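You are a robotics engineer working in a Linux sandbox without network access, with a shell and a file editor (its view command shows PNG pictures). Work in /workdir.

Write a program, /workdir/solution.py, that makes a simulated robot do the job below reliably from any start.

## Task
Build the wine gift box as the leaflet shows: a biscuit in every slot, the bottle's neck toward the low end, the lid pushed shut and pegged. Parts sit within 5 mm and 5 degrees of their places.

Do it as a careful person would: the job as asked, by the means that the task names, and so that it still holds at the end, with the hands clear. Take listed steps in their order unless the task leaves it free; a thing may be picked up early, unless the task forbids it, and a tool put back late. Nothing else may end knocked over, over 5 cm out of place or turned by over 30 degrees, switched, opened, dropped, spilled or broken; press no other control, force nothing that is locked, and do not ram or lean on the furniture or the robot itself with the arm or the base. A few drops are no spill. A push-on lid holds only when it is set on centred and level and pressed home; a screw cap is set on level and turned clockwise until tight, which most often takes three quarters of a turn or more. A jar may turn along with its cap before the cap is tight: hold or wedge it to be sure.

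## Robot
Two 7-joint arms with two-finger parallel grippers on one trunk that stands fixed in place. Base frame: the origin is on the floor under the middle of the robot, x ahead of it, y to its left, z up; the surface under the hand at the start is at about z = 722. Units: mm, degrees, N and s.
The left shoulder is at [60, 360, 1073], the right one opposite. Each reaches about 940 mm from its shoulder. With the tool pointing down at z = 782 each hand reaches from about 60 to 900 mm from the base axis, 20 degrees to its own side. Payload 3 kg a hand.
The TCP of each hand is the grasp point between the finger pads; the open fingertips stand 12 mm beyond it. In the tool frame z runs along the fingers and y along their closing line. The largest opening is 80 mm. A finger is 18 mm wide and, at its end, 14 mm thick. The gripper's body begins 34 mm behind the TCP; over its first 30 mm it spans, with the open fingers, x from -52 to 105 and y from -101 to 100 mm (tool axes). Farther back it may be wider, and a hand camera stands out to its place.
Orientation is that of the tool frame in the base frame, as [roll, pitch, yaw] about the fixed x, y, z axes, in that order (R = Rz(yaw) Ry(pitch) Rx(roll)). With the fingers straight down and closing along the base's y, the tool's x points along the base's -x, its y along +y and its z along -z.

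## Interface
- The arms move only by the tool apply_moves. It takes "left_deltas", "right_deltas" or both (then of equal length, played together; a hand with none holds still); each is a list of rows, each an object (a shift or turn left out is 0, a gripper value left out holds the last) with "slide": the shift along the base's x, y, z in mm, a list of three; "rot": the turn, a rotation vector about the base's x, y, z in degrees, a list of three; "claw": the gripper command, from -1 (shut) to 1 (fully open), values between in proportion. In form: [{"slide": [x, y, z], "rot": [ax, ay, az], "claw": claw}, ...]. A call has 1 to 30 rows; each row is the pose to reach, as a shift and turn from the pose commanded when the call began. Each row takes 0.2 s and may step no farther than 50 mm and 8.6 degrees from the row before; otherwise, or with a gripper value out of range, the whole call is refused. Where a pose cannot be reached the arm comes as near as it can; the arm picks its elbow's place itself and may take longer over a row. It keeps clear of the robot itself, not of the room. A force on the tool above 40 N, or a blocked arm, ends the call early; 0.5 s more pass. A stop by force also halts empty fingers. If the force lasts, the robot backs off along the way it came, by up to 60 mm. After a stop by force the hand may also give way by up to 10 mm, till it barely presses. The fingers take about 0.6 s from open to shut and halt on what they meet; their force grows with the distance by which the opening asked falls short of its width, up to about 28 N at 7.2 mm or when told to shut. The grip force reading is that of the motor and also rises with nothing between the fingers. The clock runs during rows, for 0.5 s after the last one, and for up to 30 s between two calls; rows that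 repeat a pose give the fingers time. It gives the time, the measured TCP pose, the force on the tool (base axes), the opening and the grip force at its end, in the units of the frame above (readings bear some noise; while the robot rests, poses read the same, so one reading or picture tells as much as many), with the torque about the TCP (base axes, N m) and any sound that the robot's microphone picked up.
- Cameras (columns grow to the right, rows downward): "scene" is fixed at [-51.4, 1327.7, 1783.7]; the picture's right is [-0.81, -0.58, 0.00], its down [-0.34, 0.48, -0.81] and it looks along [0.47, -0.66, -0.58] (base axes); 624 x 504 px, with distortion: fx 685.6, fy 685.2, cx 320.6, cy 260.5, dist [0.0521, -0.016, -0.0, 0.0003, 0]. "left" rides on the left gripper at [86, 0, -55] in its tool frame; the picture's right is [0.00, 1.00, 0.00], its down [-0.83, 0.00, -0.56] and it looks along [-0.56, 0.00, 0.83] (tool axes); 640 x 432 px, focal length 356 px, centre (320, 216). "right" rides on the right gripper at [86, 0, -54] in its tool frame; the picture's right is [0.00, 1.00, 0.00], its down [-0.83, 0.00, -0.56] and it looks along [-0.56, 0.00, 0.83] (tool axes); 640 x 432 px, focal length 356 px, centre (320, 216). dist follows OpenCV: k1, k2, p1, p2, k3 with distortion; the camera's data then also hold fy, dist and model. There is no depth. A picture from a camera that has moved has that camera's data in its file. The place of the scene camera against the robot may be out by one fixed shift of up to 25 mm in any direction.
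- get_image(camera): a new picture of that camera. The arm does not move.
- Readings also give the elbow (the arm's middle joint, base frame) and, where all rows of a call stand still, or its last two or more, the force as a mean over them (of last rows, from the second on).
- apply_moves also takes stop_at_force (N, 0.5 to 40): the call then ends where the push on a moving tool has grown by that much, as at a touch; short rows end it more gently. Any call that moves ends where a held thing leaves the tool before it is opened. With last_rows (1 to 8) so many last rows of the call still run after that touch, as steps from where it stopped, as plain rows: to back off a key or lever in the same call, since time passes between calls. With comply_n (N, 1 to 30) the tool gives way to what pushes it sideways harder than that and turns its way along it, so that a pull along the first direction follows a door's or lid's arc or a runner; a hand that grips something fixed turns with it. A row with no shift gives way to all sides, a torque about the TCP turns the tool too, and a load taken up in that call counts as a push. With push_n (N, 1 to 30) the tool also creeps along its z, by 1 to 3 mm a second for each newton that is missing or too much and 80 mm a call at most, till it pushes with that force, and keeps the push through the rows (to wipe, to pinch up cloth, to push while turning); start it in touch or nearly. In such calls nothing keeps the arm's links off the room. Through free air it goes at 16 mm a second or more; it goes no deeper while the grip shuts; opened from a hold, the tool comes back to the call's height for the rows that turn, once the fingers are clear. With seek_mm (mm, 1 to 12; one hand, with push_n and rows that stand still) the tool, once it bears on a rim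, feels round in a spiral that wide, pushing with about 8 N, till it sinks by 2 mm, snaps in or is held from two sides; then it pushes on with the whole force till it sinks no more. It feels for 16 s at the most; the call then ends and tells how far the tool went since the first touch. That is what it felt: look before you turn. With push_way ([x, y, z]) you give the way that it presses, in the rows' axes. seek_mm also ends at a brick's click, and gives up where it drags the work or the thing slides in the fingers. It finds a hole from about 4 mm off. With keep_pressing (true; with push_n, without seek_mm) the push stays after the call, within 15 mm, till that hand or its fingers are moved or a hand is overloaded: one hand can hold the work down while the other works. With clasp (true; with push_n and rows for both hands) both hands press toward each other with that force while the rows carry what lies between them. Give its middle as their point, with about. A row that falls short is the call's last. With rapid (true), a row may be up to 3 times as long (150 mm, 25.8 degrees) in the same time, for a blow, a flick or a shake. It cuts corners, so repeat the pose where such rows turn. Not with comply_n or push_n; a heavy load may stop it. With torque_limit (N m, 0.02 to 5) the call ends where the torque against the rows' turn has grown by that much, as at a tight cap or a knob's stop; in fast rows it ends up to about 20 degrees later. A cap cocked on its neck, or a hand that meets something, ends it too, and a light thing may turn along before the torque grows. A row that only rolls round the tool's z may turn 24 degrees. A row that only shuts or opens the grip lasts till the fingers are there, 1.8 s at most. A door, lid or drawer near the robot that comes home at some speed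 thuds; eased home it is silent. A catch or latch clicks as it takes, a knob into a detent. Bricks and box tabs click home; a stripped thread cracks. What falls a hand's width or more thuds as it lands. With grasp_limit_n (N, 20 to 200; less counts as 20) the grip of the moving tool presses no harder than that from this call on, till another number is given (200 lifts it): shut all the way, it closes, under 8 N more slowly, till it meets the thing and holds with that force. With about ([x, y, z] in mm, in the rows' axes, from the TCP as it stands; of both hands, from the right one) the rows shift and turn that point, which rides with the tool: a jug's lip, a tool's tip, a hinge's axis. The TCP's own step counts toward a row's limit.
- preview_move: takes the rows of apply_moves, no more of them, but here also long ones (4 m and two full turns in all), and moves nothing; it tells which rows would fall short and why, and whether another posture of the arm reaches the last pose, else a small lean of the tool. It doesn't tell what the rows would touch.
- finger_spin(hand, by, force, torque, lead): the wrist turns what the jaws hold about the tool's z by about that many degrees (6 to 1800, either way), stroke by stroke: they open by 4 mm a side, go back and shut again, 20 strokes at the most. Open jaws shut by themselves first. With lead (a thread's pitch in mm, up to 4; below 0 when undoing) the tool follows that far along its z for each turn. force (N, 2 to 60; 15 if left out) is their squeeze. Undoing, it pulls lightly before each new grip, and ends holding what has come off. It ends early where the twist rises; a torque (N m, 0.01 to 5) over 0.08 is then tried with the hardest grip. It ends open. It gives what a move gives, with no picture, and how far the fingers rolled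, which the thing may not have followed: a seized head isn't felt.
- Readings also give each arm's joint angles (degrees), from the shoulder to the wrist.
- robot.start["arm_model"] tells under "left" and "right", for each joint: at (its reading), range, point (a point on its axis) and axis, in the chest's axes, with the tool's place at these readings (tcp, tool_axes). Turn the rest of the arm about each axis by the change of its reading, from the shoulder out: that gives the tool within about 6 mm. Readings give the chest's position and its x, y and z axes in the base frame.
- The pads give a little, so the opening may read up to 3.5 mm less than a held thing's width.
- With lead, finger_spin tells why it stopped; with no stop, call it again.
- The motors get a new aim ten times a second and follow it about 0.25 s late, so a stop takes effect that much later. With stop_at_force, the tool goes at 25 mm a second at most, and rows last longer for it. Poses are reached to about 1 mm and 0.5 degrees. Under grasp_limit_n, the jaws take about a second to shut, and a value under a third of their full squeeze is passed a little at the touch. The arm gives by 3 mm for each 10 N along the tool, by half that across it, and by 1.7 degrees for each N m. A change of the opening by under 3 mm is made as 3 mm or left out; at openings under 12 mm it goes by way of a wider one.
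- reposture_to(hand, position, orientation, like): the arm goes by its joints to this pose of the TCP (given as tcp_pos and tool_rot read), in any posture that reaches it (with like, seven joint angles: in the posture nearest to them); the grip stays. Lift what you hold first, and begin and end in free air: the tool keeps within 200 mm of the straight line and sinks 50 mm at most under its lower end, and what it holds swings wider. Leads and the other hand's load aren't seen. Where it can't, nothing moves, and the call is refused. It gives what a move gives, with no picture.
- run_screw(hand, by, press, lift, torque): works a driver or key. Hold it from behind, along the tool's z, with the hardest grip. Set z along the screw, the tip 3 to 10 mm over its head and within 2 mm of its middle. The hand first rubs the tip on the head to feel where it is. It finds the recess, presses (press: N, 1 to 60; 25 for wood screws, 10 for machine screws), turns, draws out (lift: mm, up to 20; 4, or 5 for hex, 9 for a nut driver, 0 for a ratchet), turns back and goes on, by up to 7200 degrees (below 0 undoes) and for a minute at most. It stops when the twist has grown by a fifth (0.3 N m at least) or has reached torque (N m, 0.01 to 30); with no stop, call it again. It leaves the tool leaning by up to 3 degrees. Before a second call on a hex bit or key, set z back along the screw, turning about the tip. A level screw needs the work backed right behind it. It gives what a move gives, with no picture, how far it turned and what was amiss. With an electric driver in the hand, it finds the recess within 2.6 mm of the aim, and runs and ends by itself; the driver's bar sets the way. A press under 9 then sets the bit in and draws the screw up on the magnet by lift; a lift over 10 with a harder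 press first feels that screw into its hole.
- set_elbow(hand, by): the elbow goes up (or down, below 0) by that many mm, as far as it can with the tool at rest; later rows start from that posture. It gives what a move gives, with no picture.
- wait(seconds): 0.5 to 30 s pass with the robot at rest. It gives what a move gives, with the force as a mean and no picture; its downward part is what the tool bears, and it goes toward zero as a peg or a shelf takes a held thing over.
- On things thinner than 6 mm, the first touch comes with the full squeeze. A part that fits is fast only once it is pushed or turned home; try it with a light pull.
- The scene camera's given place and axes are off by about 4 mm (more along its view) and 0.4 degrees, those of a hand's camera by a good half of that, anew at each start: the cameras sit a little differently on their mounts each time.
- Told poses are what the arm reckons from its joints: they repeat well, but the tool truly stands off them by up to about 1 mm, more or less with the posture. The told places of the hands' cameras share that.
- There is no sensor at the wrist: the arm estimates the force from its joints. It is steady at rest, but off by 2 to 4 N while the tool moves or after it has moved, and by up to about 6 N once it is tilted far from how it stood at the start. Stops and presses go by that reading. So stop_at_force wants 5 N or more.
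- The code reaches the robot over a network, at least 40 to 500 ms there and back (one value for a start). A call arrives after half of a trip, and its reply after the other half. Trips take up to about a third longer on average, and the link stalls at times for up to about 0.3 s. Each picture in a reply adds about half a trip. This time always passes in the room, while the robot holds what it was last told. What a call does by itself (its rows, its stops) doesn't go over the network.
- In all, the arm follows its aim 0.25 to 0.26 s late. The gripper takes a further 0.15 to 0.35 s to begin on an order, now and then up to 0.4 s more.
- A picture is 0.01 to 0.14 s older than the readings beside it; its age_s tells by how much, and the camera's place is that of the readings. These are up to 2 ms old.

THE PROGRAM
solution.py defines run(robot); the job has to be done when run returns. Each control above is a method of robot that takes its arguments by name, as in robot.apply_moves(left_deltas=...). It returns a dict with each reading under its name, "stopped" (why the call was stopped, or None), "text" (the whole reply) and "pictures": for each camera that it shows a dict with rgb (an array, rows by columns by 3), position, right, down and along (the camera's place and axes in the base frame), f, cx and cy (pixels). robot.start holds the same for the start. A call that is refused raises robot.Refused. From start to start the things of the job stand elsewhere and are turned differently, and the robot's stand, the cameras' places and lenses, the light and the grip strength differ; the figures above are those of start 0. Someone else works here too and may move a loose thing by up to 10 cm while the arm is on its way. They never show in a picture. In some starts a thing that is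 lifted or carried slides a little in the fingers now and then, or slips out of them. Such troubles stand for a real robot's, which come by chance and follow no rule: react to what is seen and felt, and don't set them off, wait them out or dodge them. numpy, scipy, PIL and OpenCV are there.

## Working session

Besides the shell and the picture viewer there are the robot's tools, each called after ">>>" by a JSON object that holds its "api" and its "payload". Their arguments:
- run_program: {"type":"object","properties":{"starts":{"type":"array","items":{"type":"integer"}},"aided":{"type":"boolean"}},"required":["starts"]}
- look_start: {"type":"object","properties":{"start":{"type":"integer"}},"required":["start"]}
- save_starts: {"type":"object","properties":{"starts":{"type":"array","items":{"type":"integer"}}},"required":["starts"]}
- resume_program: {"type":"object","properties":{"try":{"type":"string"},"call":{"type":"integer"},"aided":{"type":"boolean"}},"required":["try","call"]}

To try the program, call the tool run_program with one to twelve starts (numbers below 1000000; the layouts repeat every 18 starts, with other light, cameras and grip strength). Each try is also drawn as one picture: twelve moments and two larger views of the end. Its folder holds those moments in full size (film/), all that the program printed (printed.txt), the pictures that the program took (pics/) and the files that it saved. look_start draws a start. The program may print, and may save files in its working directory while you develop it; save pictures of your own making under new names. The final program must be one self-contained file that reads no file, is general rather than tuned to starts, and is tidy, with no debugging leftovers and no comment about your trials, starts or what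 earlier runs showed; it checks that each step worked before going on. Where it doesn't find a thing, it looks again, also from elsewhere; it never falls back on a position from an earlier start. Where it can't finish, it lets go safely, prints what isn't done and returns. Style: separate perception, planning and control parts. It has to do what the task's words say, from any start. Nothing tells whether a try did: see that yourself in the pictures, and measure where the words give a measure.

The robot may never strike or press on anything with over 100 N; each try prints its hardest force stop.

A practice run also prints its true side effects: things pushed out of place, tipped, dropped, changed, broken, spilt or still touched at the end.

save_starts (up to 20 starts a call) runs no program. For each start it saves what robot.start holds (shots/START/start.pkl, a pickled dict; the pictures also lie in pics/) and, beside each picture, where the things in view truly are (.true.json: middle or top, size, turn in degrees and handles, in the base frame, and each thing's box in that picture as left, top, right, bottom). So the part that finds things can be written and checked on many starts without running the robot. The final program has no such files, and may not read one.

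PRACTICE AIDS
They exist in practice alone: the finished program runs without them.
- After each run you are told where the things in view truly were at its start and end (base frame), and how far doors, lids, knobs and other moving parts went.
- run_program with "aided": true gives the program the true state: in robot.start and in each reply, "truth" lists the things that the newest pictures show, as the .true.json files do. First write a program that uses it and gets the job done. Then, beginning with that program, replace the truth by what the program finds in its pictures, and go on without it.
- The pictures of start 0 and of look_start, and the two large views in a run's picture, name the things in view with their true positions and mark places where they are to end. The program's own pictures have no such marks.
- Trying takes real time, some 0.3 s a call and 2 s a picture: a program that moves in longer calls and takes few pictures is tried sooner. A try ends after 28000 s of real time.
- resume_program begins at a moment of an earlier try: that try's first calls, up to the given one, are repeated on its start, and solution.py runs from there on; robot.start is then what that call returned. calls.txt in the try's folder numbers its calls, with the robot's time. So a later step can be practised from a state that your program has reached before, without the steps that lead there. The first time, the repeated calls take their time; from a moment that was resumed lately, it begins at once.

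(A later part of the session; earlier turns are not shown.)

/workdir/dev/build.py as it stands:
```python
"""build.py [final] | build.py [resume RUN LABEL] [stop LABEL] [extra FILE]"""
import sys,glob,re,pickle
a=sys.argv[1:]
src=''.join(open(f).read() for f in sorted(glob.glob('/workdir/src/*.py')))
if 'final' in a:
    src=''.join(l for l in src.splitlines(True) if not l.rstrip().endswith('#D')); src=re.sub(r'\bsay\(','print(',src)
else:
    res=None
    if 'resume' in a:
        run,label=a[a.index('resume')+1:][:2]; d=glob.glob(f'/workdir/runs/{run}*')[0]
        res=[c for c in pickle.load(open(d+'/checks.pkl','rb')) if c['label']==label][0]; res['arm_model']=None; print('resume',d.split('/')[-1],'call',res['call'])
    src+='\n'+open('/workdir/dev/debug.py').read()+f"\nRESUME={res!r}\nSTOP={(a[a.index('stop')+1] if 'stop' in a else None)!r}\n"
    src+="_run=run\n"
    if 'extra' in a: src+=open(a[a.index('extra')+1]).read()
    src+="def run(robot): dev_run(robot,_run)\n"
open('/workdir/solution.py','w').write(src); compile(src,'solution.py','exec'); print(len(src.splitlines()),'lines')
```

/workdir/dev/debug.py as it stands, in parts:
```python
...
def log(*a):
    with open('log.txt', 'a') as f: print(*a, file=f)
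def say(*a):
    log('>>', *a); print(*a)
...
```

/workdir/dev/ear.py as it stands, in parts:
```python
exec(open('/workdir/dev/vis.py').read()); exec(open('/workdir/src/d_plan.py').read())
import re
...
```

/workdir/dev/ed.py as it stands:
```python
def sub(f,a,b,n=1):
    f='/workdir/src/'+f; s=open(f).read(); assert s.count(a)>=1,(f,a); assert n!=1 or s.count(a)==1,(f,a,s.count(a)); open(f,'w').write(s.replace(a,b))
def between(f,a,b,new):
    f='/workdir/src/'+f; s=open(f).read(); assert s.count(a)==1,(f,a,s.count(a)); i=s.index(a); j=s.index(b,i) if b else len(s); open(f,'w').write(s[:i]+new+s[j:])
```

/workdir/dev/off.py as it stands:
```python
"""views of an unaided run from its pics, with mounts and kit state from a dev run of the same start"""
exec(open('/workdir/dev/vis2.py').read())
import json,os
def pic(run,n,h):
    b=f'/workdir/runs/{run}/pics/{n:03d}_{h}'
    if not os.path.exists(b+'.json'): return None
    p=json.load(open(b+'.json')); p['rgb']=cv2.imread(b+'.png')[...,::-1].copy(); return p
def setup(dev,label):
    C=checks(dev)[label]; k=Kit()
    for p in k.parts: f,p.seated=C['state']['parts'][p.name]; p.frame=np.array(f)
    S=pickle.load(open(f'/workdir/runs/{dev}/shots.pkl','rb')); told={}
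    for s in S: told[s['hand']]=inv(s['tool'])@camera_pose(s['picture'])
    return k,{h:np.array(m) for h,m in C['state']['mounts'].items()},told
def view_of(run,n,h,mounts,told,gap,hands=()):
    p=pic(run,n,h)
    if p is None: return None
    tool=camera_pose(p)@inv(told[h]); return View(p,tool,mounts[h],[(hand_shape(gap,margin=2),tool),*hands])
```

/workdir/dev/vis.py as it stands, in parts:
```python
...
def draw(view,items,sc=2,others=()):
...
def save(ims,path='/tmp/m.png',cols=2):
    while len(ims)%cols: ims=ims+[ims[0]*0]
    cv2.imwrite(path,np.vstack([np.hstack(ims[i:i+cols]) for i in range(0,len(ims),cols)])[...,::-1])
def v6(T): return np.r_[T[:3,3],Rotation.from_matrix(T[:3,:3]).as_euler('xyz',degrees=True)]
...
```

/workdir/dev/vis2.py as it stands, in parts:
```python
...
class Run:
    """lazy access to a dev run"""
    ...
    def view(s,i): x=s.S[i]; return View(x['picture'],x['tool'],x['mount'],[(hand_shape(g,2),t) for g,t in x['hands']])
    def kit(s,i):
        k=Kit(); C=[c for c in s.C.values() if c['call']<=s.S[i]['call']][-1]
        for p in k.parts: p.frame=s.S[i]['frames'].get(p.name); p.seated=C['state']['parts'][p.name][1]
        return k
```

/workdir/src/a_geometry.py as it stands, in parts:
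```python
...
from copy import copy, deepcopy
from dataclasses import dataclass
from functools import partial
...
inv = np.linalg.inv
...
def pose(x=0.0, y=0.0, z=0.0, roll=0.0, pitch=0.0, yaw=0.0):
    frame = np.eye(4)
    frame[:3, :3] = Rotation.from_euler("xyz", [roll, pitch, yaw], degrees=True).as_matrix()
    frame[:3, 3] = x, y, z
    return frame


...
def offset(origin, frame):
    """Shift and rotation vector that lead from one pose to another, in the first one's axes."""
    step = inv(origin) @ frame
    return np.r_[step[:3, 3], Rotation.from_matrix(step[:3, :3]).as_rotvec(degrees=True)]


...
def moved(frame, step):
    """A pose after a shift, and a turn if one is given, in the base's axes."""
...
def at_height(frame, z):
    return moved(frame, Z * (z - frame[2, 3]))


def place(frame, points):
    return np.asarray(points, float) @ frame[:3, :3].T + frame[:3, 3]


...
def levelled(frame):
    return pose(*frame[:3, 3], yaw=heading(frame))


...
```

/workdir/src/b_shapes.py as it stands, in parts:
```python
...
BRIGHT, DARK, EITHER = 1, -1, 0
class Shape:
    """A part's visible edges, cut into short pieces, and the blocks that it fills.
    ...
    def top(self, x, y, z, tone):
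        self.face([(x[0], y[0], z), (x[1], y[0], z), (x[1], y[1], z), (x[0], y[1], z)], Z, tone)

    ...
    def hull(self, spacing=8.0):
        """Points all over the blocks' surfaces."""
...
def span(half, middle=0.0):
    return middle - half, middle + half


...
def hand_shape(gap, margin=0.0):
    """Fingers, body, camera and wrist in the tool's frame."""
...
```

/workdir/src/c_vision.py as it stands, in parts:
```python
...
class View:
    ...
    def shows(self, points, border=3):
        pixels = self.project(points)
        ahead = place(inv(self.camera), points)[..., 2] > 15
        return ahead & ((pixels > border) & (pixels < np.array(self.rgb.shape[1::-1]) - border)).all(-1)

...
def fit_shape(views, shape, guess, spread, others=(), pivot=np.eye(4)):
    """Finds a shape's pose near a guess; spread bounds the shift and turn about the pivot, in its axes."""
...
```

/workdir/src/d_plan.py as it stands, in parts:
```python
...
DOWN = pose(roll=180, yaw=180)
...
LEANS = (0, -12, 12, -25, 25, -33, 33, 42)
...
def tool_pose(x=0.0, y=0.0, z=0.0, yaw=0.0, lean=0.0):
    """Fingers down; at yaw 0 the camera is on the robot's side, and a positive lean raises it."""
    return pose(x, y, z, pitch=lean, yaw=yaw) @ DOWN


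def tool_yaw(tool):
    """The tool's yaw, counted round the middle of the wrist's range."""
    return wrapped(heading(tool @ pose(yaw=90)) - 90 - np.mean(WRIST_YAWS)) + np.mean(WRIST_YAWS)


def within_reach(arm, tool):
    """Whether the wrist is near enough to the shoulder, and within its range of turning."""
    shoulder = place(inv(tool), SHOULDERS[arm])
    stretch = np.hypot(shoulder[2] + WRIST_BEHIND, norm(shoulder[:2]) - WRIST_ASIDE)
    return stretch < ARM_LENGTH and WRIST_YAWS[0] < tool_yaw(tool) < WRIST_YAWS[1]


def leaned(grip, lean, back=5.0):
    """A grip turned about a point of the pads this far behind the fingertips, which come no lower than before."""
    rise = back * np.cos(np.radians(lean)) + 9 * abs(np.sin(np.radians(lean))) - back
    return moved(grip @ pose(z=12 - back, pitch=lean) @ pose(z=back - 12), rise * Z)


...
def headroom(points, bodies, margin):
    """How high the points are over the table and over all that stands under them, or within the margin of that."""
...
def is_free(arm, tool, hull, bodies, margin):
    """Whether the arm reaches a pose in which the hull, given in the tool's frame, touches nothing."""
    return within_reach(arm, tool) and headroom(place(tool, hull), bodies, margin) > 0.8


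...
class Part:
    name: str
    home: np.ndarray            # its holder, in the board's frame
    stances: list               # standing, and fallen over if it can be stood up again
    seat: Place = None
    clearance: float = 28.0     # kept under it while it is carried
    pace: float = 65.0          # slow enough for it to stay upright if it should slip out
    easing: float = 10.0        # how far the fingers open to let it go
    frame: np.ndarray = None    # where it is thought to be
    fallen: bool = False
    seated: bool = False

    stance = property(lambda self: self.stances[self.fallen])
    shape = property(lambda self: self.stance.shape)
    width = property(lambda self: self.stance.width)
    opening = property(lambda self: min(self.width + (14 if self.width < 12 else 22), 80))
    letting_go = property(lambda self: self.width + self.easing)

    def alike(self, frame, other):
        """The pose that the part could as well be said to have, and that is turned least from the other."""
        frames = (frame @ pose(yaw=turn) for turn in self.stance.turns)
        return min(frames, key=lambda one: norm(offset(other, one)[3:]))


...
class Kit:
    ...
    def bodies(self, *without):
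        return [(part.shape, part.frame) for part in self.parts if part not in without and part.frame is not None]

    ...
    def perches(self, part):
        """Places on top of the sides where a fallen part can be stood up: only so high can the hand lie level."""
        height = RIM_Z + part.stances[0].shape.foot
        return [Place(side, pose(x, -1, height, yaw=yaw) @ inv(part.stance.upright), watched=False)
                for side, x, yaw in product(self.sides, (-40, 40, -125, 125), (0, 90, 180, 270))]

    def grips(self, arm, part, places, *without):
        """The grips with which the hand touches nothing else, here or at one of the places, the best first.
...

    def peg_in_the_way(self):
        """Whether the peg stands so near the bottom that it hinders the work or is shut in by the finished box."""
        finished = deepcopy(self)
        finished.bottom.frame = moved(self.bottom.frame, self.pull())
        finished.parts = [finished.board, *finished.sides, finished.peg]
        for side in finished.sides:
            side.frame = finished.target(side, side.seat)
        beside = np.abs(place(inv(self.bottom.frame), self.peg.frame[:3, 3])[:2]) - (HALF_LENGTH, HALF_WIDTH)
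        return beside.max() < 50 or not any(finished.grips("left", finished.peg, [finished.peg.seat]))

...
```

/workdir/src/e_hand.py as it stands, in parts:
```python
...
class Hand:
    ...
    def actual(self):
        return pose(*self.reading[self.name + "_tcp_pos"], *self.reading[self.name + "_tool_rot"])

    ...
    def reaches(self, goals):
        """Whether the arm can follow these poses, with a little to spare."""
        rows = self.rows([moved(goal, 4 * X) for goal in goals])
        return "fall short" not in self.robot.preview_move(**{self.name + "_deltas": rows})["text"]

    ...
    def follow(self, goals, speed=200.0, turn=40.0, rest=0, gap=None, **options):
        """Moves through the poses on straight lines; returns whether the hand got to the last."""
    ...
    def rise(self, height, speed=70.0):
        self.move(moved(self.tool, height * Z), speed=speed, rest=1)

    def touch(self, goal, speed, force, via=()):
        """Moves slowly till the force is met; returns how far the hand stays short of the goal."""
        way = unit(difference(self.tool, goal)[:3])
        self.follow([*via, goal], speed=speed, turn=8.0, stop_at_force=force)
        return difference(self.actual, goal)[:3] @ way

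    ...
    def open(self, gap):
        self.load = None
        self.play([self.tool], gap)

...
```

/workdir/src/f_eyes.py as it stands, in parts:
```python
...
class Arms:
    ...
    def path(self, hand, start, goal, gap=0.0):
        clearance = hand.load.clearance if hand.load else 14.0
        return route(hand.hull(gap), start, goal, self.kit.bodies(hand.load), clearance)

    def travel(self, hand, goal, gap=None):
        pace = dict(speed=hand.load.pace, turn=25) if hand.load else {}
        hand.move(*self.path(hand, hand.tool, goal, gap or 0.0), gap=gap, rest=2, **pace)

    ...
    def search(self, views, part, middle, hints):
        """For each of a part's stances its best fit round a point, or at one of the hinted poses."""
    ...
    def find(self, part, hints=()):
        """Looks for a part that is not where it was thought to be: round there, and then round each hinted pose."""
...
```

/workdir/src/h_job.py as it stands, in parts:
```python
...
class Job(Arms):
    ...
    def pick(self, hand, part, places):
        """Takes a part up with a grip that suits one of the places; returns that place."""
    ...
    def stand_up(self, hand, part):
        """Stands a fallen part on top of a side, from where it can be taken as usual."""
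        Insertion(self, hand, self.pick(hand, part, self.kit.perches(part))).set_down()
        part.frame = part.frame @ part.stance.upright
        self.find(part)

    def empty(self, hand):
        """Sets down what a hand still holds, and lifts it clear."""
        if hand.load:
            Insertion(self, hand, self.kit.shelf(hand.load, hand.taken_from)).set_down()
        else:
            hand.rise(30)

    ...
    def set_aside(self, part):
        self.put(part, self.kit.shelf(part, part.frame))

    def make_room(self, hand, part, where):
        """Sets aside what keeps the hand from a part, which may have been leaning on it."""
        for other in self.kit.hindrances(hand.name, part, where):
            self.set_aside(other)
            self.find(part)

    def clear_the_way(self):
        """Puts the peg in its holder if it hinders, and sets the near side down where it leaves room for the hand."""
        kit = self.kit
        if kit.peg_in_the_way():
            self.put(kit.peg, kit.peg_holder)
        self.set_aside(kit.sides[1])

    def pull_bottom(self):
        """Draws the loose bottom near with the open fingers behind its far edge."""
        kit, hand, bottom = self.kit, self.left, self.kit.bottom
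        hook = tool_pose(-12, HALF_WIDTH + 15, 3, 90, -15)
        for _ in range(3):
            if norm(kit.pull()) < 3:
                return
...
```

View /tmp/m.png

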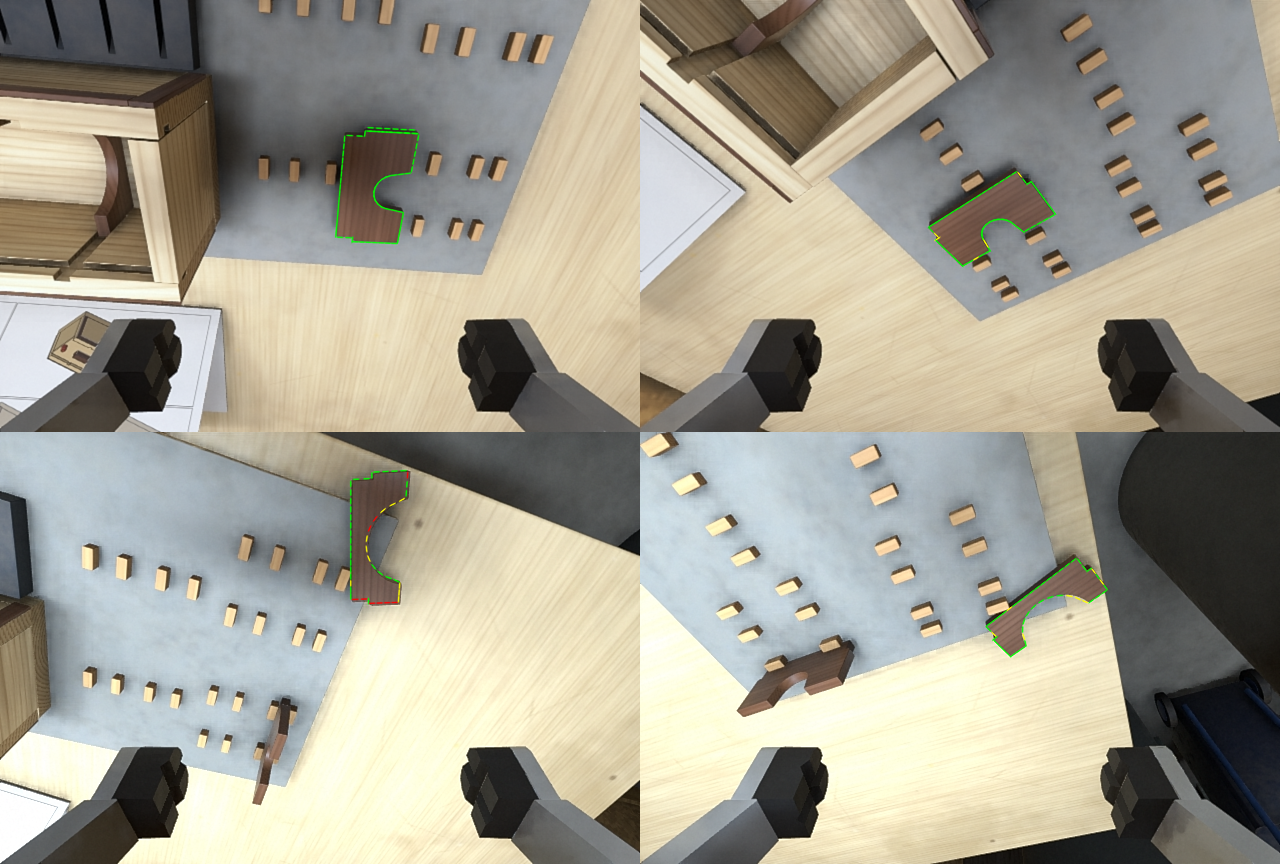

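```bash
cd /workdir; cat > /tmp/t.py <<'E'
exec(open('/workdir/dev/vis2.py').read())
R=Run('038_start86')
C=R.C
idx=[i for i,s in enumerate(R.S) if s['hand']=='left' and s['call']>C['low_end']['call'] and s['call']<C['neck_yoke']['call']]
k=R.kit(idx[-1]); 
V=[R.view(i) for i in idx]
pts=[(x,y) for x,y in chain(product((-60, 60), (182.7, 207.5, 237.5, 262.3)),product((-104.5, -45.5, 45.5, 104.5), (295.5, 320.5, 355.5, 374.5)))]
sh=Shape(piece=6)
for x,y in pts: sh.top(span(8,x),span(4,y),10,EITHER)
V=[v for v in V if v.shows(place(k.board.frame,[(x,y,10) for x,y in pts])).sum()>8]
print(len(V))
f=fit_shape(V,sh,k.board.frame,(3,3,5,0,0,0.5),[])
print(offset(k.board.frame,f.frame),f.matched,f.visible, v6(k.board.frame))
save([draw(v,[(sh,f.frame)],1) for v in V[:4]])
E
python3 /tmp/t.py
cat > /tmp/cov.py <<'E'
exec(open('/workdir/dev/off.py').read())
rng=np.random.default_rng(0)
import collections
for label,j in (('low_end',0),('body_yoke',1)):
    res=collections.Counter(); t=time.time()
    for n in range(60):
        k,_,_=setup('038_start91',label) if n==0 else (k,0,0)
        p=k.yokes[j]; p.fallen=True
        while True:
            fr=pose(rng.uniform(590,860),rng.uniform(360,620),900,yaw=rng.uniform(0,360))
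            fr=moved(fr,-Z*headroom(place(fr,p.shape.hull(3)),k.bodies(p),0))
            if fr[2,3]<760: break
        p.frame=fr
        g=next(k.grips('left',p,k.perches(p)),None)
        res[(round(fr[2,3]),g is not None)]+=1
        if g is None: print('  none',v6(fr))
    print(label,sorted(res.items()),time.time()-t)
E
python3 /tmp/cov.py
```

```text
8
[ 0.67  0.1  -0.38 -0.   -0.    0.  ] 820.8758767413203 1047 [725.18 190.13 733.91   0.     0.     0.03]
  none [708.9  608.19 726.4    0.     0.   179.96]
  none [841.66 389.88 738.28   0.     0.   -97.55]
  none [ 848.95  456.05  738.28    0.      0.   -161.06]
  none [ 766.21  431.2   738.28    0.      0.   -107.05]
  none [858.63 442.15 738.28   0.     0.    65.78]
  none [609.51 489.99 738.28   0.     0.   -92.12]
  none [785.99 382.82 748.28   0.     0.   142.23]
low_end [((726, False), 1), ((738, False), 5), ((738, True), 9), ((748, False), 1), ((748, True), 44)] 9.84566593170166
  none [684.65 404.47 748.28   0.     0.   141.  ]
  none [ 844.79  411.82  738.28    0.      0.   -175.62]
body_yoke [((738, False), 1), ((738, True), 5), ((748, False), 1), ((748, True), 52), ((754, True), 1)] 5.941634178161621
```

```bash
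cd /workdir; python3 - <<'E'
exec(open('dev/ed.py').read())
sub('d_plan.py','min(self.width + (14 if self.width < 12 else 22), 80)','min(self.width + (14 if self.width < 12 or self.fallen else 22), 80)')
E
python3 /tmp/cov.py | grep -v none
cat > dev/x_topple.py <<'E'
_fill = Job.fill
def _tfill(job, part):
    kit, hand = job.kit, job.left
    rng = np.random.default_rng(_SEED + len(part.name) + ord(part.name[0]))
    for n in range(_N.get(part.name, 0)):
        try:
            job.pick(hand, part, [part.seat])
            while True:
                goal = pose(rng.uniform(620, 830), rng.uniform(400, 600), 734 + 16, yaw=rng.uniform(0, 360)) @ pose(roll=rng.choice([-30, 30]))
                tool = goal @ inv(hand.hold)
                if is_free('left', tool, hand.hull(40), kit.bodies(part), 12) and hand.reaches(job.path(hand, hand.tool, tool)): break
            job.travel(hand, tool)
            hand.open(30); hand.rise(60)
            part.frame = levelled(goal)
            log('   TOPPLED', part.name, v6(goal))
            for attempt in range(3):
                try:
                    job.find(part, [kit.board.frame @ part.home]); say('found', part.name, part.fallen, v6(part.frame))
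                    if part.fallen: job.stand_up(hand, part); say('  stood', part.fallen, v6(part.frame))
                    if not part.fallen: break
                except Mishap as m:
                    say('  mishap', m); job.empty(hand)
        except Mishap as m:
            say('MISHAP', m); job.empty(hand); job.find(part)
    _fill(job, part)
Job.fill = _tfill
_SEED = 1; _N = {'body yoke': 3, 'neck yoke': 3}
E
python3 dev/build.py resume 038_start91 low_end stop neck_yoke extra dev/x_topple.py
```

```text
low_end [((726, False), 1), ((738, False), 5), ((738, True), 9), ((748, False), 1), ((748, True), 44)] 11.314255714416504
body_yoke [((738, False), 1), ((738, True), 5), ((748, False), 1), ((748, True), 52), ((754, True), 1)] 9.448619365692139
resume 038_start91 call 318
2089 lines
```

>>> {"api": "resume_program", "payload": {"try": "038_start91", "call": 318, "aided": true}}

```text
start 91: the program ran to its end; ended at 674 s after 86 calls; force stops 0; side effects: none; picture: runs/040_start91/film.png
truly, at the start (base frame, mm): beech biscuit middle [675.0, 305.0, 749.0], turned 0.0 degrees; beech biscuit middle [675.0, 271.0, 749.0], turned 0.0 degrees; beech biscuit middle [675.0, 237.0, 749.0], turned 0.0 degrees; beech biscuit middle [675.0, 203.0, 749.0], turned 0.0 degrees; beech biscuit middle [675.0, 169.0, 749.0], turned 0.0 degrees; beech biscuit middle [675.0, 135.0, 749.0], turned 0.0 degrees; trimmed box side middle [725.0, 384.0, 779.0], turned 0.0 degrees; trimmed box side middle [725.0, 439.0, 779.0], turned 0.0 degrees; tall box end middle [650.0, 498.0, 779.0], turned 0.0 degrees; low box end middle [800.0, 498.0, 771.0], turned 0.0 degrees; walnut body yoke middle [650.0, 555.0, 754.0], turned 0.0 degrees; walnut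 neck yoke middle [800.0, 555.0, 761.0], turned 0.0 degrees; small wine bottle middle [725.0, -25.0, 769.0], turned 0.0 degrees; thin pine lid middle [725.0, -145.0, 759.0], turned 0.0 degrees; red lid peg middle [569.0, 295.0, 750.0], turned 144.0 degrees; gift box parts board middle [725.0, 190.0, 743.0], turned -90.0 degrees
truly, at the end (base frame, mm): trimmed box side middle [724.0, 191.0, 797.0], turned -90.0 degrees; trimmed box side middle [834.0, 190.0, 797.0], turned 90.0 degrees; tall box end middle [779.0, 325.0, 797.0], turned 0.0 degrees; low box end middle [779.0, 54.0, 789.0], turned 0.0 degrees; walnut body yoke middle [727.0, 399.0, 738.0], turned -48.0 degrees; walnut neck yoke middle [800.0, 555.0, 761.0], turned 0.0 degrees; small wine bottle middle [725.0, -25.0, 769.0], turned 0.0 degrees; thin pine lid middle [725.0, -145.0, 759.0], turned 0.0 degrees; red lid peg middle [569.0, 295.0, 750.0], turned 144.0 degrees; gift box parts board middle [725.0, 190.0, 743.0], turned -90.0 degrees
found body yoke True [724.81 397.52 738.92  -0.58  -0.27 131.71]
  mishap there is no way to take the body yoke
found body yoke True [724.44 398.02 739.09  -0.28   0.36 131.52]
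  mishap there is no way to take the body yoke
found body yoke True [724.49 397.46 738.81  -0.33   0.19 131.56]
  mishap there is no way to take the body yoke
MISHAP there is no way to take the body yoke
MISHAP there is no way to take the body yoke
Trying again: there is no way to take the body yoke.
Trying again: there is no way to take the body yoke.
Trying again: there is no way to take the body yoke.
Trying again: there is no way to take the body yoke.
Trying again: there is no way to take the body yoke.
Trying again: there is no way to take the body yoke.
Stopped: the body yoke could not be put in its place. Not done: body_yoke, neck_yoke, bottle, start_lid, shut_lid, peg, last_check.
real 612 calls 404 pictures 21
```

```bash
cd /workdir; cat > /tmp/t.py <<'E'
exec(open('/workdir/dev/off.py').read())
S=pickle.load(open('/workdir/runs/040_start91/shots.pkl','rb'))
k,_,_=setup('038_start91','low_end')
p=k.yokes[0]; p.fallen=True; p.frame=pose(724.5,397.5,738.9,yaw=131.6)
def why(k,p):
    taking=hand_shape(p.opening).hull()
    for sq,flip,lean in product(p.stance.grips,(0,180),(0,-12,12,25)):
        t=p.frame@leaned(sq@pose(yaw=flip),lean,10)
        print(sq[0,3].round(),flip,lean,'yaw',round(tool_yaw(t)),within_reach('left',t),[(o.name,round(headroom(place(t,taking),[(o.shape,o.frame)],1.5),1)) for o in k.parts if o is not p and headroom(place(t,taking),[(o.shape,o.frame)],1.5)<0.8])
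why(k,p)
cv2.imwrite('/tmp/m.png',np.hstack([S[i]['picture']['rgb'] for i in (1,2)])[...,::-1])
E
python3 /tmp/t.py; grep -c preview runs/040_start91/log.txt
```

```text
-39.0 0 0 yaw -138 True [('bottom', np.float64(-16.1)), ('far side', np.float64(-23.9)), ('near side', np.float64(-61.8)), ('tall end', np.float64(-106.1))]
-39.0 0 -12 yaw -138 True [('bottom', np.float64(-13.6)), ('far side', np.float64(-65.8)), ('near side', np.float64(-54.4)), ('tall end', np.float64(-103.6))]
-39.0 0 12 yaw -138 True [('bottom', np.float64(-16.1)), ('near side', np.float64(-68.8)), ('tall end', np.float64(-106.1))]
-39.0 0 25 yaw -138 True [('bottom', np.float64(-16.1)), ('near side', np.float64(-75.0)), ('tall end', np.float64(-106.1))]
-39.0 180 0 yaw 42 True [('bottom', np.float64(-16.1)), ('far side', np.float64(-23.9)), ('near side', np.float64(-61.7)), ('tall end', np.float64(-106.1))]
-39.0 180 -12 yaw 42 True [('bottom', np.float64(-16.1)), ('near side', np.float64(-65.6)), ('tall end', np.float64(-106.1))]
-39.0 180 12 yaw 42 True [('bottom', np.float64(-13.6)), ('far side', np.float64(-65.8)), ('near side', np.float64(-49.5)), ('tall end', np.float64(-103.6))]
-39.0 180 25 yaw 42 True [('bottom', np.float64(-13.5)), ('far side', np.float64(-72.0)), ('near side', np.float64(-38.9)), ('tall end', np.float64(-103.5))]
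39.0 0 0 yaw -138 True [('board', np.float64(-8.0)), ('near side', np.float64(-61.7)), ('tall end', np.float64(-62.1))]
39.0 0 -12 yaw -138 True [('board', np.float64(-5.5)), ('tall end', np.float64(-56.4))]
39.0 0 12 yaw -138 True [('board', np.float64(-8.0)), ('near side', np.float64(-65.6)), ('tall end', np.float64(-64.3))]
39.0 0 25 yaw -138 True [('board', np.float64(-8.0)), ('near side', np.float64(-71.8)), ('tall end', np.float64(-68.9))]
39.0 180 0 yaw 42 True [('board', np.float64(-8.0)), ('near side', np.float64(-61.7)), ('tall end', np.float64(-62.1))]
39.0 180 -12 yaw 42 True [('board', np.float64(-8.0)), ('near side', np.float64(-65.6)), ('tall end', np.float64(-64.3))]
39.0 180 12 yaw 42 True [('board', np.float64(-5.5)), ('tall end', np.float64(-56.4))]
39.0 180 25 yaw 42 True [('board', np.float64(-5.4))]
0
```

View /tmp/m.png

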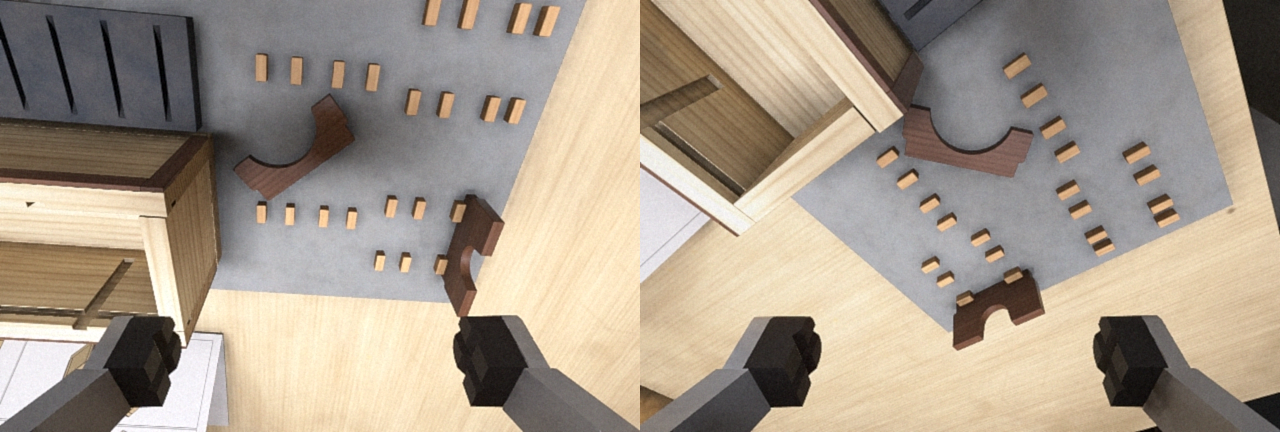

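```bash
cd /workdir; for d in 025_start29 025_start33 025_start36 031_start71 031_start74 031_start77 031_start79 032_start79 038_start83 038_start86; do echo == $d; python3 - $d <<'E'
import sys,re
L=open(f'/workdir/runs/{sys.argv[1]}/log.txt').read().splitlines()
for i,l in enumerate(L):
    if 'slipped out' in l:
        prev=[x for x in L[max(0,i-4):i] if x.startswith('#') and '->' in x][-1]
        print(l[:60],'| at',re.search(r'-> (\[.*?\])',prev).group(1), re.search(r' n\d+ (\[.*?\])',prev).group(1))
        f=[x for x in L[i:i+60] if 'fit find' in x][:2]
        for x in f: print('     ',x[:110])
E
done
```

```text
== 025_start29
>> Trying again: the far side slipped out of the fingers. | at [725.8 438.8 877.1] [ 108.88 -248.94   42.3 ]
         fit find far side [725.73 439.92 733.82  -0.15  -0.07   0.1 ] doubt [0.11 0.17 0.12 0.12 0.07 0.04] 214/223
== 025_start33
>> Trying again: the far side slipped out of the fingers. | at [724.3 439.1 837.5] [ 0.  0. 25.]
         fit find far side [723.94 441.4  732.91   0.18   0.07   0.22] doubt [0.12 0.13 0.12 0.09 0.08 0.04] 214/229
>> Trying again: the low end slipped out of the fingers. | at [794.7 415.4 938.4] [ -11.32 -227.94  111.52]
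         fit find low end [799.63 439.82 733.67  -0.    -0.28 179.31] doubt [0.24 0.19 0.21 0.15 0.2  0.13] 143/154
== 025_start36
>> Trying again: the low end slipped out of the fingers. | at [800.3 498.2 826.9] [ 0.  0. 25.]
         fit find low end [799.17 497.31 734.4   -0.04   0.07  -0.01] doubt [0.21 0.17 0.21 0.14 0.19 0.11] 141/154
== 031_start71
>> Trying again: the biscuit 4 slipped out of the fingers. | at [716.7 247.4 788.3] [156.69  38.19  -1.45]
         fit find biscuit 4 [692.46 240.98 762.8   -0.42   0.26  10.82] doubt [0.77 0.11 0.31 0.6  0.9  0.32] 65/80
         fit find biscuit 4 [701.45 248.14 754.44   0.15   0.01 113.31] doubt [0.22 0.51 0.76 1.27 1.46 1.03] 26/80
>> Trying again: the neck yoke slipped out of the fingers. | at [773.  555.3 817.3] [ 0.  0. 25.]
         fit find neck yoke [ 789.71  555.34  735.03   -0.31    0.12 -179.06] doubt [0.21 0.2  0.29 0.19 0.27 0.15] 
== 031_start74
>> Trying again: the biscuit 5 slipped out of the fingers. | at [679.8 273.8 801. ] [100.96  54.5   -1.18]
         fit find biscuit 5 [674.23 271.27 749.46   0.14  -0.06   0.06] doubt [0.99 0.22 0.35 1.21 0.99 0.42] 51/64
         fit find biscuit 5 [722.21 276.21 752.14  -0.21  -0.37 167.86] doubt [0.57 0.44 0.95 1.2  1.28 0.97] 46/80
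== 031_start77
>> Trying again: the low end slipped out of the fingers. | at [799.7 498.  827.3] [ 0.  0. 25.]
         fit find low end [799.67 497.85 734.47  -0.06  -0.08 179.96] doubt [0.23 0.19 0.22 0.16 0.2  0.12] 137/154
>> Trying again: the body yoke slipped out of the fingers. | at [617.8 554.4 798.7] [ 0.  0. 25.]
         fit find body yoke [648.1  554.86 733.69   0.18  -0.31  -0.56] doubt [0.24 0.27 0.43 0.34 0.37 0.2 ] 75/80
         fit find body yoke [646.39 554.63 734.92   0.69  -0.03  -0.23] doubt [0.22 0.24 0.39 0.3  0.36 0.18] 82/88
>> Trying again: the body yoke slipped out of the fingers. | at [614.3 555.6 883.6] [  95.49 -209.08  110.85]
         fit find body yoke [646.39 554.63 734.92   0.69  -0.03  -0.23] doubt [0.22 0.24 0.39 0.3  0.36 0.18] 82/88
== 031_start79
>> Trying again: the biscuit 3 slipped out of the fingers. | at [718.8 114.5 788.5] [ 48.36 -97.85  -0.69]
         fit find biscuit 3 [712.78 129.95 764.15  -0.65   0.   -85.75] doubt [0.7  0.89 1.75 1.03 0.99 0.68] 45/96
         fit find biscuit 3 [710.53 128.15 752.99  -1.22   1.43 166.87] doubt [0.29 0.25 0.7  1.15 1.21 0.63] 56/80
== 032_start79
>> Trying again: the biscuit 4 slipped out of the fingers. | at [734.8 250.8 787.2] [156.63  36.45  -1.53]
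         fit find biscuit 4 [749.39 171.61 756.57   0.25   0.11 100.66] doubt [2.81 1.23 2.3  1.43 1.   2.48] 28/64
         fit find biscuit 4 [702.13 257.34 752.5   -1.27   0.06 115.02] doubt [0.09 0.22 0.36 0.95 1.27 0.41] 55/80
== 038_start83
>> Trying again: the biscuit 6 slipped out of the fingers. | at [699.3 289.5 787.3] [ 50.18 -31.35  -1.69]
         fit find biscuit 6 [691.83 292.98 760.98  -0.18  -0.21  32.23] 74/80
         fit find biscuit 6 [ 716.55  259.63  763.03    0.54   -0.08 -170.78] 39/80
== 038_start86
>> Trying again: the body yoke slipped out of the fingers. | at [635.3 513.1 912. ] [  91.38 -209.87  111.49]
         fit find body yoke [ 659.21  528.79  734.51   -0.64   -0.03 -179.84] 83/88
>> Trying again: the neck yoke slipped out of the fingers. | at [777.  490.4 926.3] [  15.73 -206.67  110.6 ]
         fit find neck yoke [798.71 498.98 742.98   0.19  -0.26 -20.46] 156/171
```

```bash
cd /workdir; cat > /tmp/e.py <<'E'
exec(open('dev/ed.py').read())
sub('a_geometry.py','from dataclasses import dataclass','from dataclasses import dataclass, replace')
sub('d_plan.py','''    def peg_in_the_way(self):''','''    def drags(self, part):
        """The ways to draw a fallen part under the fingertips to where it can be taken: the tool's pose and a shift."""
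        others, perches = self.bodies(part), self.perches(part)
        outline, hand = part.shape.hull(3), hand_shape(0).hull()
        spots = place(part.frame, [np.r_[(low + high)[:2] / 2, high[2]] for _, low, high in part.shape.blocks])
        for length, bearing in product((12, 25, 40, 60), range(0, 360, 30)):
            shift = length * pose(yaw=bearing)[:3, 0]
            passed = (moved(part.frame, share * shift) for share in np.arange(length, 0, -6) / length)
            reached = (replace(part, frame=moved(part.frame, shift + 2 * way)) for way in (X, -X, Y, -Y))
            if (all(headroom(place(frame, outline), others, 0) > -2.5 for frame in passed)
                    and all(any(self.grips("left", drawn, perches, part)) for drawn in reached)):
                for lean, spot, yaw in product(LEANS[:5], spots, (0, -30, 30, -60, 60, -90, 90, -135, -180)):
                    tool = leaned(tool_pose(*(spot + 12 * Z), yaw), lean, 0)
                    if all(is_free("left", frame, hand, others, 1.5) for frame in (tool, moved(tool, shift))):
                        yield tool, shift

    def peg_in_the_way(self):''')
sub('h_job.py','''            self.set_aside(other)
            self.find(part)
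''','''            self.set_aside(other)
            self.find(part)
        if part.fallen and not any(self.kit.grips(hand.name, part, self.kit.perches(part))):
            self.draw_clear(hand, part)

    def draw_clear(self, hand, part):
        """Presses the shut fingers on a fallen part and draws it to where there is room for them beside it."""
        for tool, shift in islice(self.kit.drags(part), 1):
            log("   drag", v6(tool @ DOWN), shift)  #D
            self.travel(hand, moved(tool, 15 * Z), gap=0)
            hand.touch(moved(tool, -4 * Z), 12, 7)
            pressing = at_height(hand.tool, hand.actual[2, 3] - 2)
            hand.follow([pressing, moved(pressing, shift)], speed=25, stop_at_force=20)
            hand.rise(30)
            self.find(part)
''')
E
python3 /tmp/e.py
sed -i "s/        if g is None: print('  none',v6(fr))/        if g is None:\n            t1=time.time(); d=next(k.drags(p),None); print('  none',v6(fr),d and (v6(d[0]@DOWN),d[1]),round(time.time()-t1,1))/" /tmp/cov.py; python3 /tmp/cov.py
```

```text
  none [708.9  608.19 726.4    0.     0.   179.96] (array([668.45, 603.12, 742.8 ,   0.  ,   0.  , -90.  ]), array([ 6.  , 10.39,  0.  ])) 4.0
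  none [841.66 389.88 738.28   0.     0.   -97.55] (array([825.6 , 392.01, 754.68,   0.  ,   0.  , -90.  ]), array([ 6.  , 10.39,  0.  ])) 1.3
  none [ 848.95  456.05  738.28    0.      0.   -161.06] (array([812.35, 438.09, 754.68,   0.  ,   0.  ,  -0.  ]), array([12.,  0.,  0.])) 0.3
  none [ 766.21  431.2   738.28    0.      0.   -107.05] None 1.3
  none [858.63 442.15 738.28   0.     0.    65.78] (array([837.38, 407.35, 754.68,   0.  ,   0.  , -90.  ]), array([ -6.  , -10.39,   0.  ])) 2.1
  none [609.51 489.99 738.28   0.     0.   -92.12] (array([616.11, 530.23, 754.68,   0.  ,   0.  , -90.  ]), array([12.,  0.,  0.])) 1.2
  none [785.99 382.82 748.28   0.     0.   142.23] (array([750.89, 403.56, 764.68,   0.  ,   0.  , -60.  ]), array([12.5 , 21.65,  0.  ])) 14.8
low_end [((726, False), 1), ((738, False), 5), ((738, True), 9), ((748, False), 1), ((748, True), 44)] 33.58782076835632
  none [684.65 404.47 748.28   0.     0.   141.  ] (array([650.69, 415.75, 764.68,   0.  ,   0.  ,  -0.  ]), array([10.39,  6.  ,  0.  ])) 3.4
  none [ 844.79  411.82  738.28    0.      0.   -175.62] (array([812.35, 396.69, 754.68,   0.  ,   0.  , -90.  ]), array([21.65, 12.5 ,  0.  ])) 6.3
body_yoke [((738, False), 1), ((738, True), 5), ((748, False), 1), ((748, True), 52), ((754, True), 1)] 15.151185512542725
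```

```bash
cd /workdir; sed -i "s/                    if part.fallen: job.stand_up/                    job.make_room(hand, part, part.seat); say('  room', part.fallen, v6(part.frame))\n                    if part.fallen: job.stand_up/" dev/x_topple.py; python3 dev/build.py resume 038_start91 low_end stop neck_yoke extra dev/x_topple.py
```

```text
resume 038_start91 call 318
2119 lines
```

>>> {"api": "resume_program", "payload": {"try": "038_start91", "call": 318, "aided": true}}

```text
start 91: the program ran to its end; ended at 1077 s after 225 calls; force stops 2, the hardest at 40 N; side effects: none; picture: runs/041_start91/film.png
truly, at the start (base frame, mm): beech biscuit middle [675.0, 305.0, 749.0], turned 0.0 degrees; beech biscuit middle [675.0, 271.0, 749.0], turned 0.0 degrees; beech biscuit middle [675.0, 237.0, 749.0], turned 0.0 degrees; beech biscuit middle [675.0, 203.0, 749.0], turned 0.0 degrees; beech biscuit middle [675.0, 169.0, 749.0], turned 0.0 degrees; beech biscuit middle [675.0, 135.0, 749.0], turned 0.0 degrees; trimmed box side middle [725.0, 384.0, 779.0], turned 0.0 degrees; trimmed box side middle [725.0, 439.0, 779.0], turned 0.0 degrees; tall box end middle [650.0, 498.0, 779.0], turned 0.0 degrees; low box end middle [800.0, 498.0, 771.0], turned 0.0 degrees; walnut body yoke middle [650.0, 555.0, 754.0], turned 0.0 degrees; walnut neck yoke middle [800.0, 555.0, 761.0], turned 0.0 degrees; small wine bottle middle [725.0, -25.0, 769.0], turned 0.0 degrees; thin pine lid middle [725.0, -145.0, 759.0], turned 0.0 degrees; red lid peg middle [569.0, 295.0, 750.0], turned 144.0 degrees; gift box parts board middle [725.0, 190.0, 743.0], turned -90.0 degrees
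truly, at the end (base frame, mm): trimmed box side middle [724.0, 191.0, 797.0], turned -90.0 degrees; trimmed box side middle [834.0, 190.0, 797.0], turned 90.0 degrees; tall box end middle [779.0, 325.0, 797.0], turned 0.0 degrees; low box end middle [779.0, 54.0, 789.0], turned 0.0 degrees; walnut body yoke middle [947.0, 343.0, 726.0], turned 68.0 degrees; walnut neck yoke middle [800.0, 555.0, 761.0], turned 0.0 degrees; small wine bottle middle [725.0, -25.0, 769.0], turned 0.0 degrees; thin pine lid middle [725.0, -145.0, 759.0], turned 0.0 degrees; red lid peg middle [569.0, 295.0, 750.0], turned 144.0 degrees; gift box parts board middle [725.0, 190.0, 743.0], turned -90.0 degrees
found body yoke True [731.1  400.42 744.81  -0.18   6.18 143.49]
  room True [734.39 400.2  744.51  -0.6    7.05 144.52]
  mishap there is no way to take the body yoke
found body yoke True [734.85 399.34 744.85   0.17   4.2  146.33]
  room True [741.6  398.9  745.37  -3.71   3.06 147.13]
  mishap the body yoke is not where it was thought to be
found body yoke True [740.48 406.69 745.03  -0.29   6.73 146.23]
  room True [747.65 407.65 745.43  -0.17   7.24 146.33]
  stood False [828.54 316.19 843.01  -0.45  -0.17 179.76]
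found body yoke True [675.81 431.4  744.96   1.89   5.88  87.42]
  room True [675.81 431.4  744.96   1.89   5.88  87.42]
  mishap the body yoke is not where it was thought to be
found body yoke True [714.72 421.86 739.26  -0.25  -0.11 115.13]
  room True [714.72 421.86 739.26  -0.25  -0.11 115.13]
  mishap the body yoke is not where it was thought to be
found body yoke True [735.37 423.8  738.48  -0.58  -0.08 117.96]
  room True [735.37 423.8  738.48  -0.58  -0.08 117.96]
  stood True [ 948.11  342.03  725.91    0.07    0.25 -111.79]
MISHAP there is no way to take the body yoke
Trying again: there is no way to take the body yoke.
Trying again: there is no way to take the body yoke.
Trying again: there is no way to take the body yoke.
Trying again: there is no way to take the body yoke.
Trying again: there is no way to take the body yoke.
Trying again: there is no way to take the body yoke.
Stopped: the body yoke could not be put in its place. Not done: body_yoke, neck_yoke, bottle, start_lid, shut_lid, peg, last_check.
real 732 calls 543 pictures 42
```

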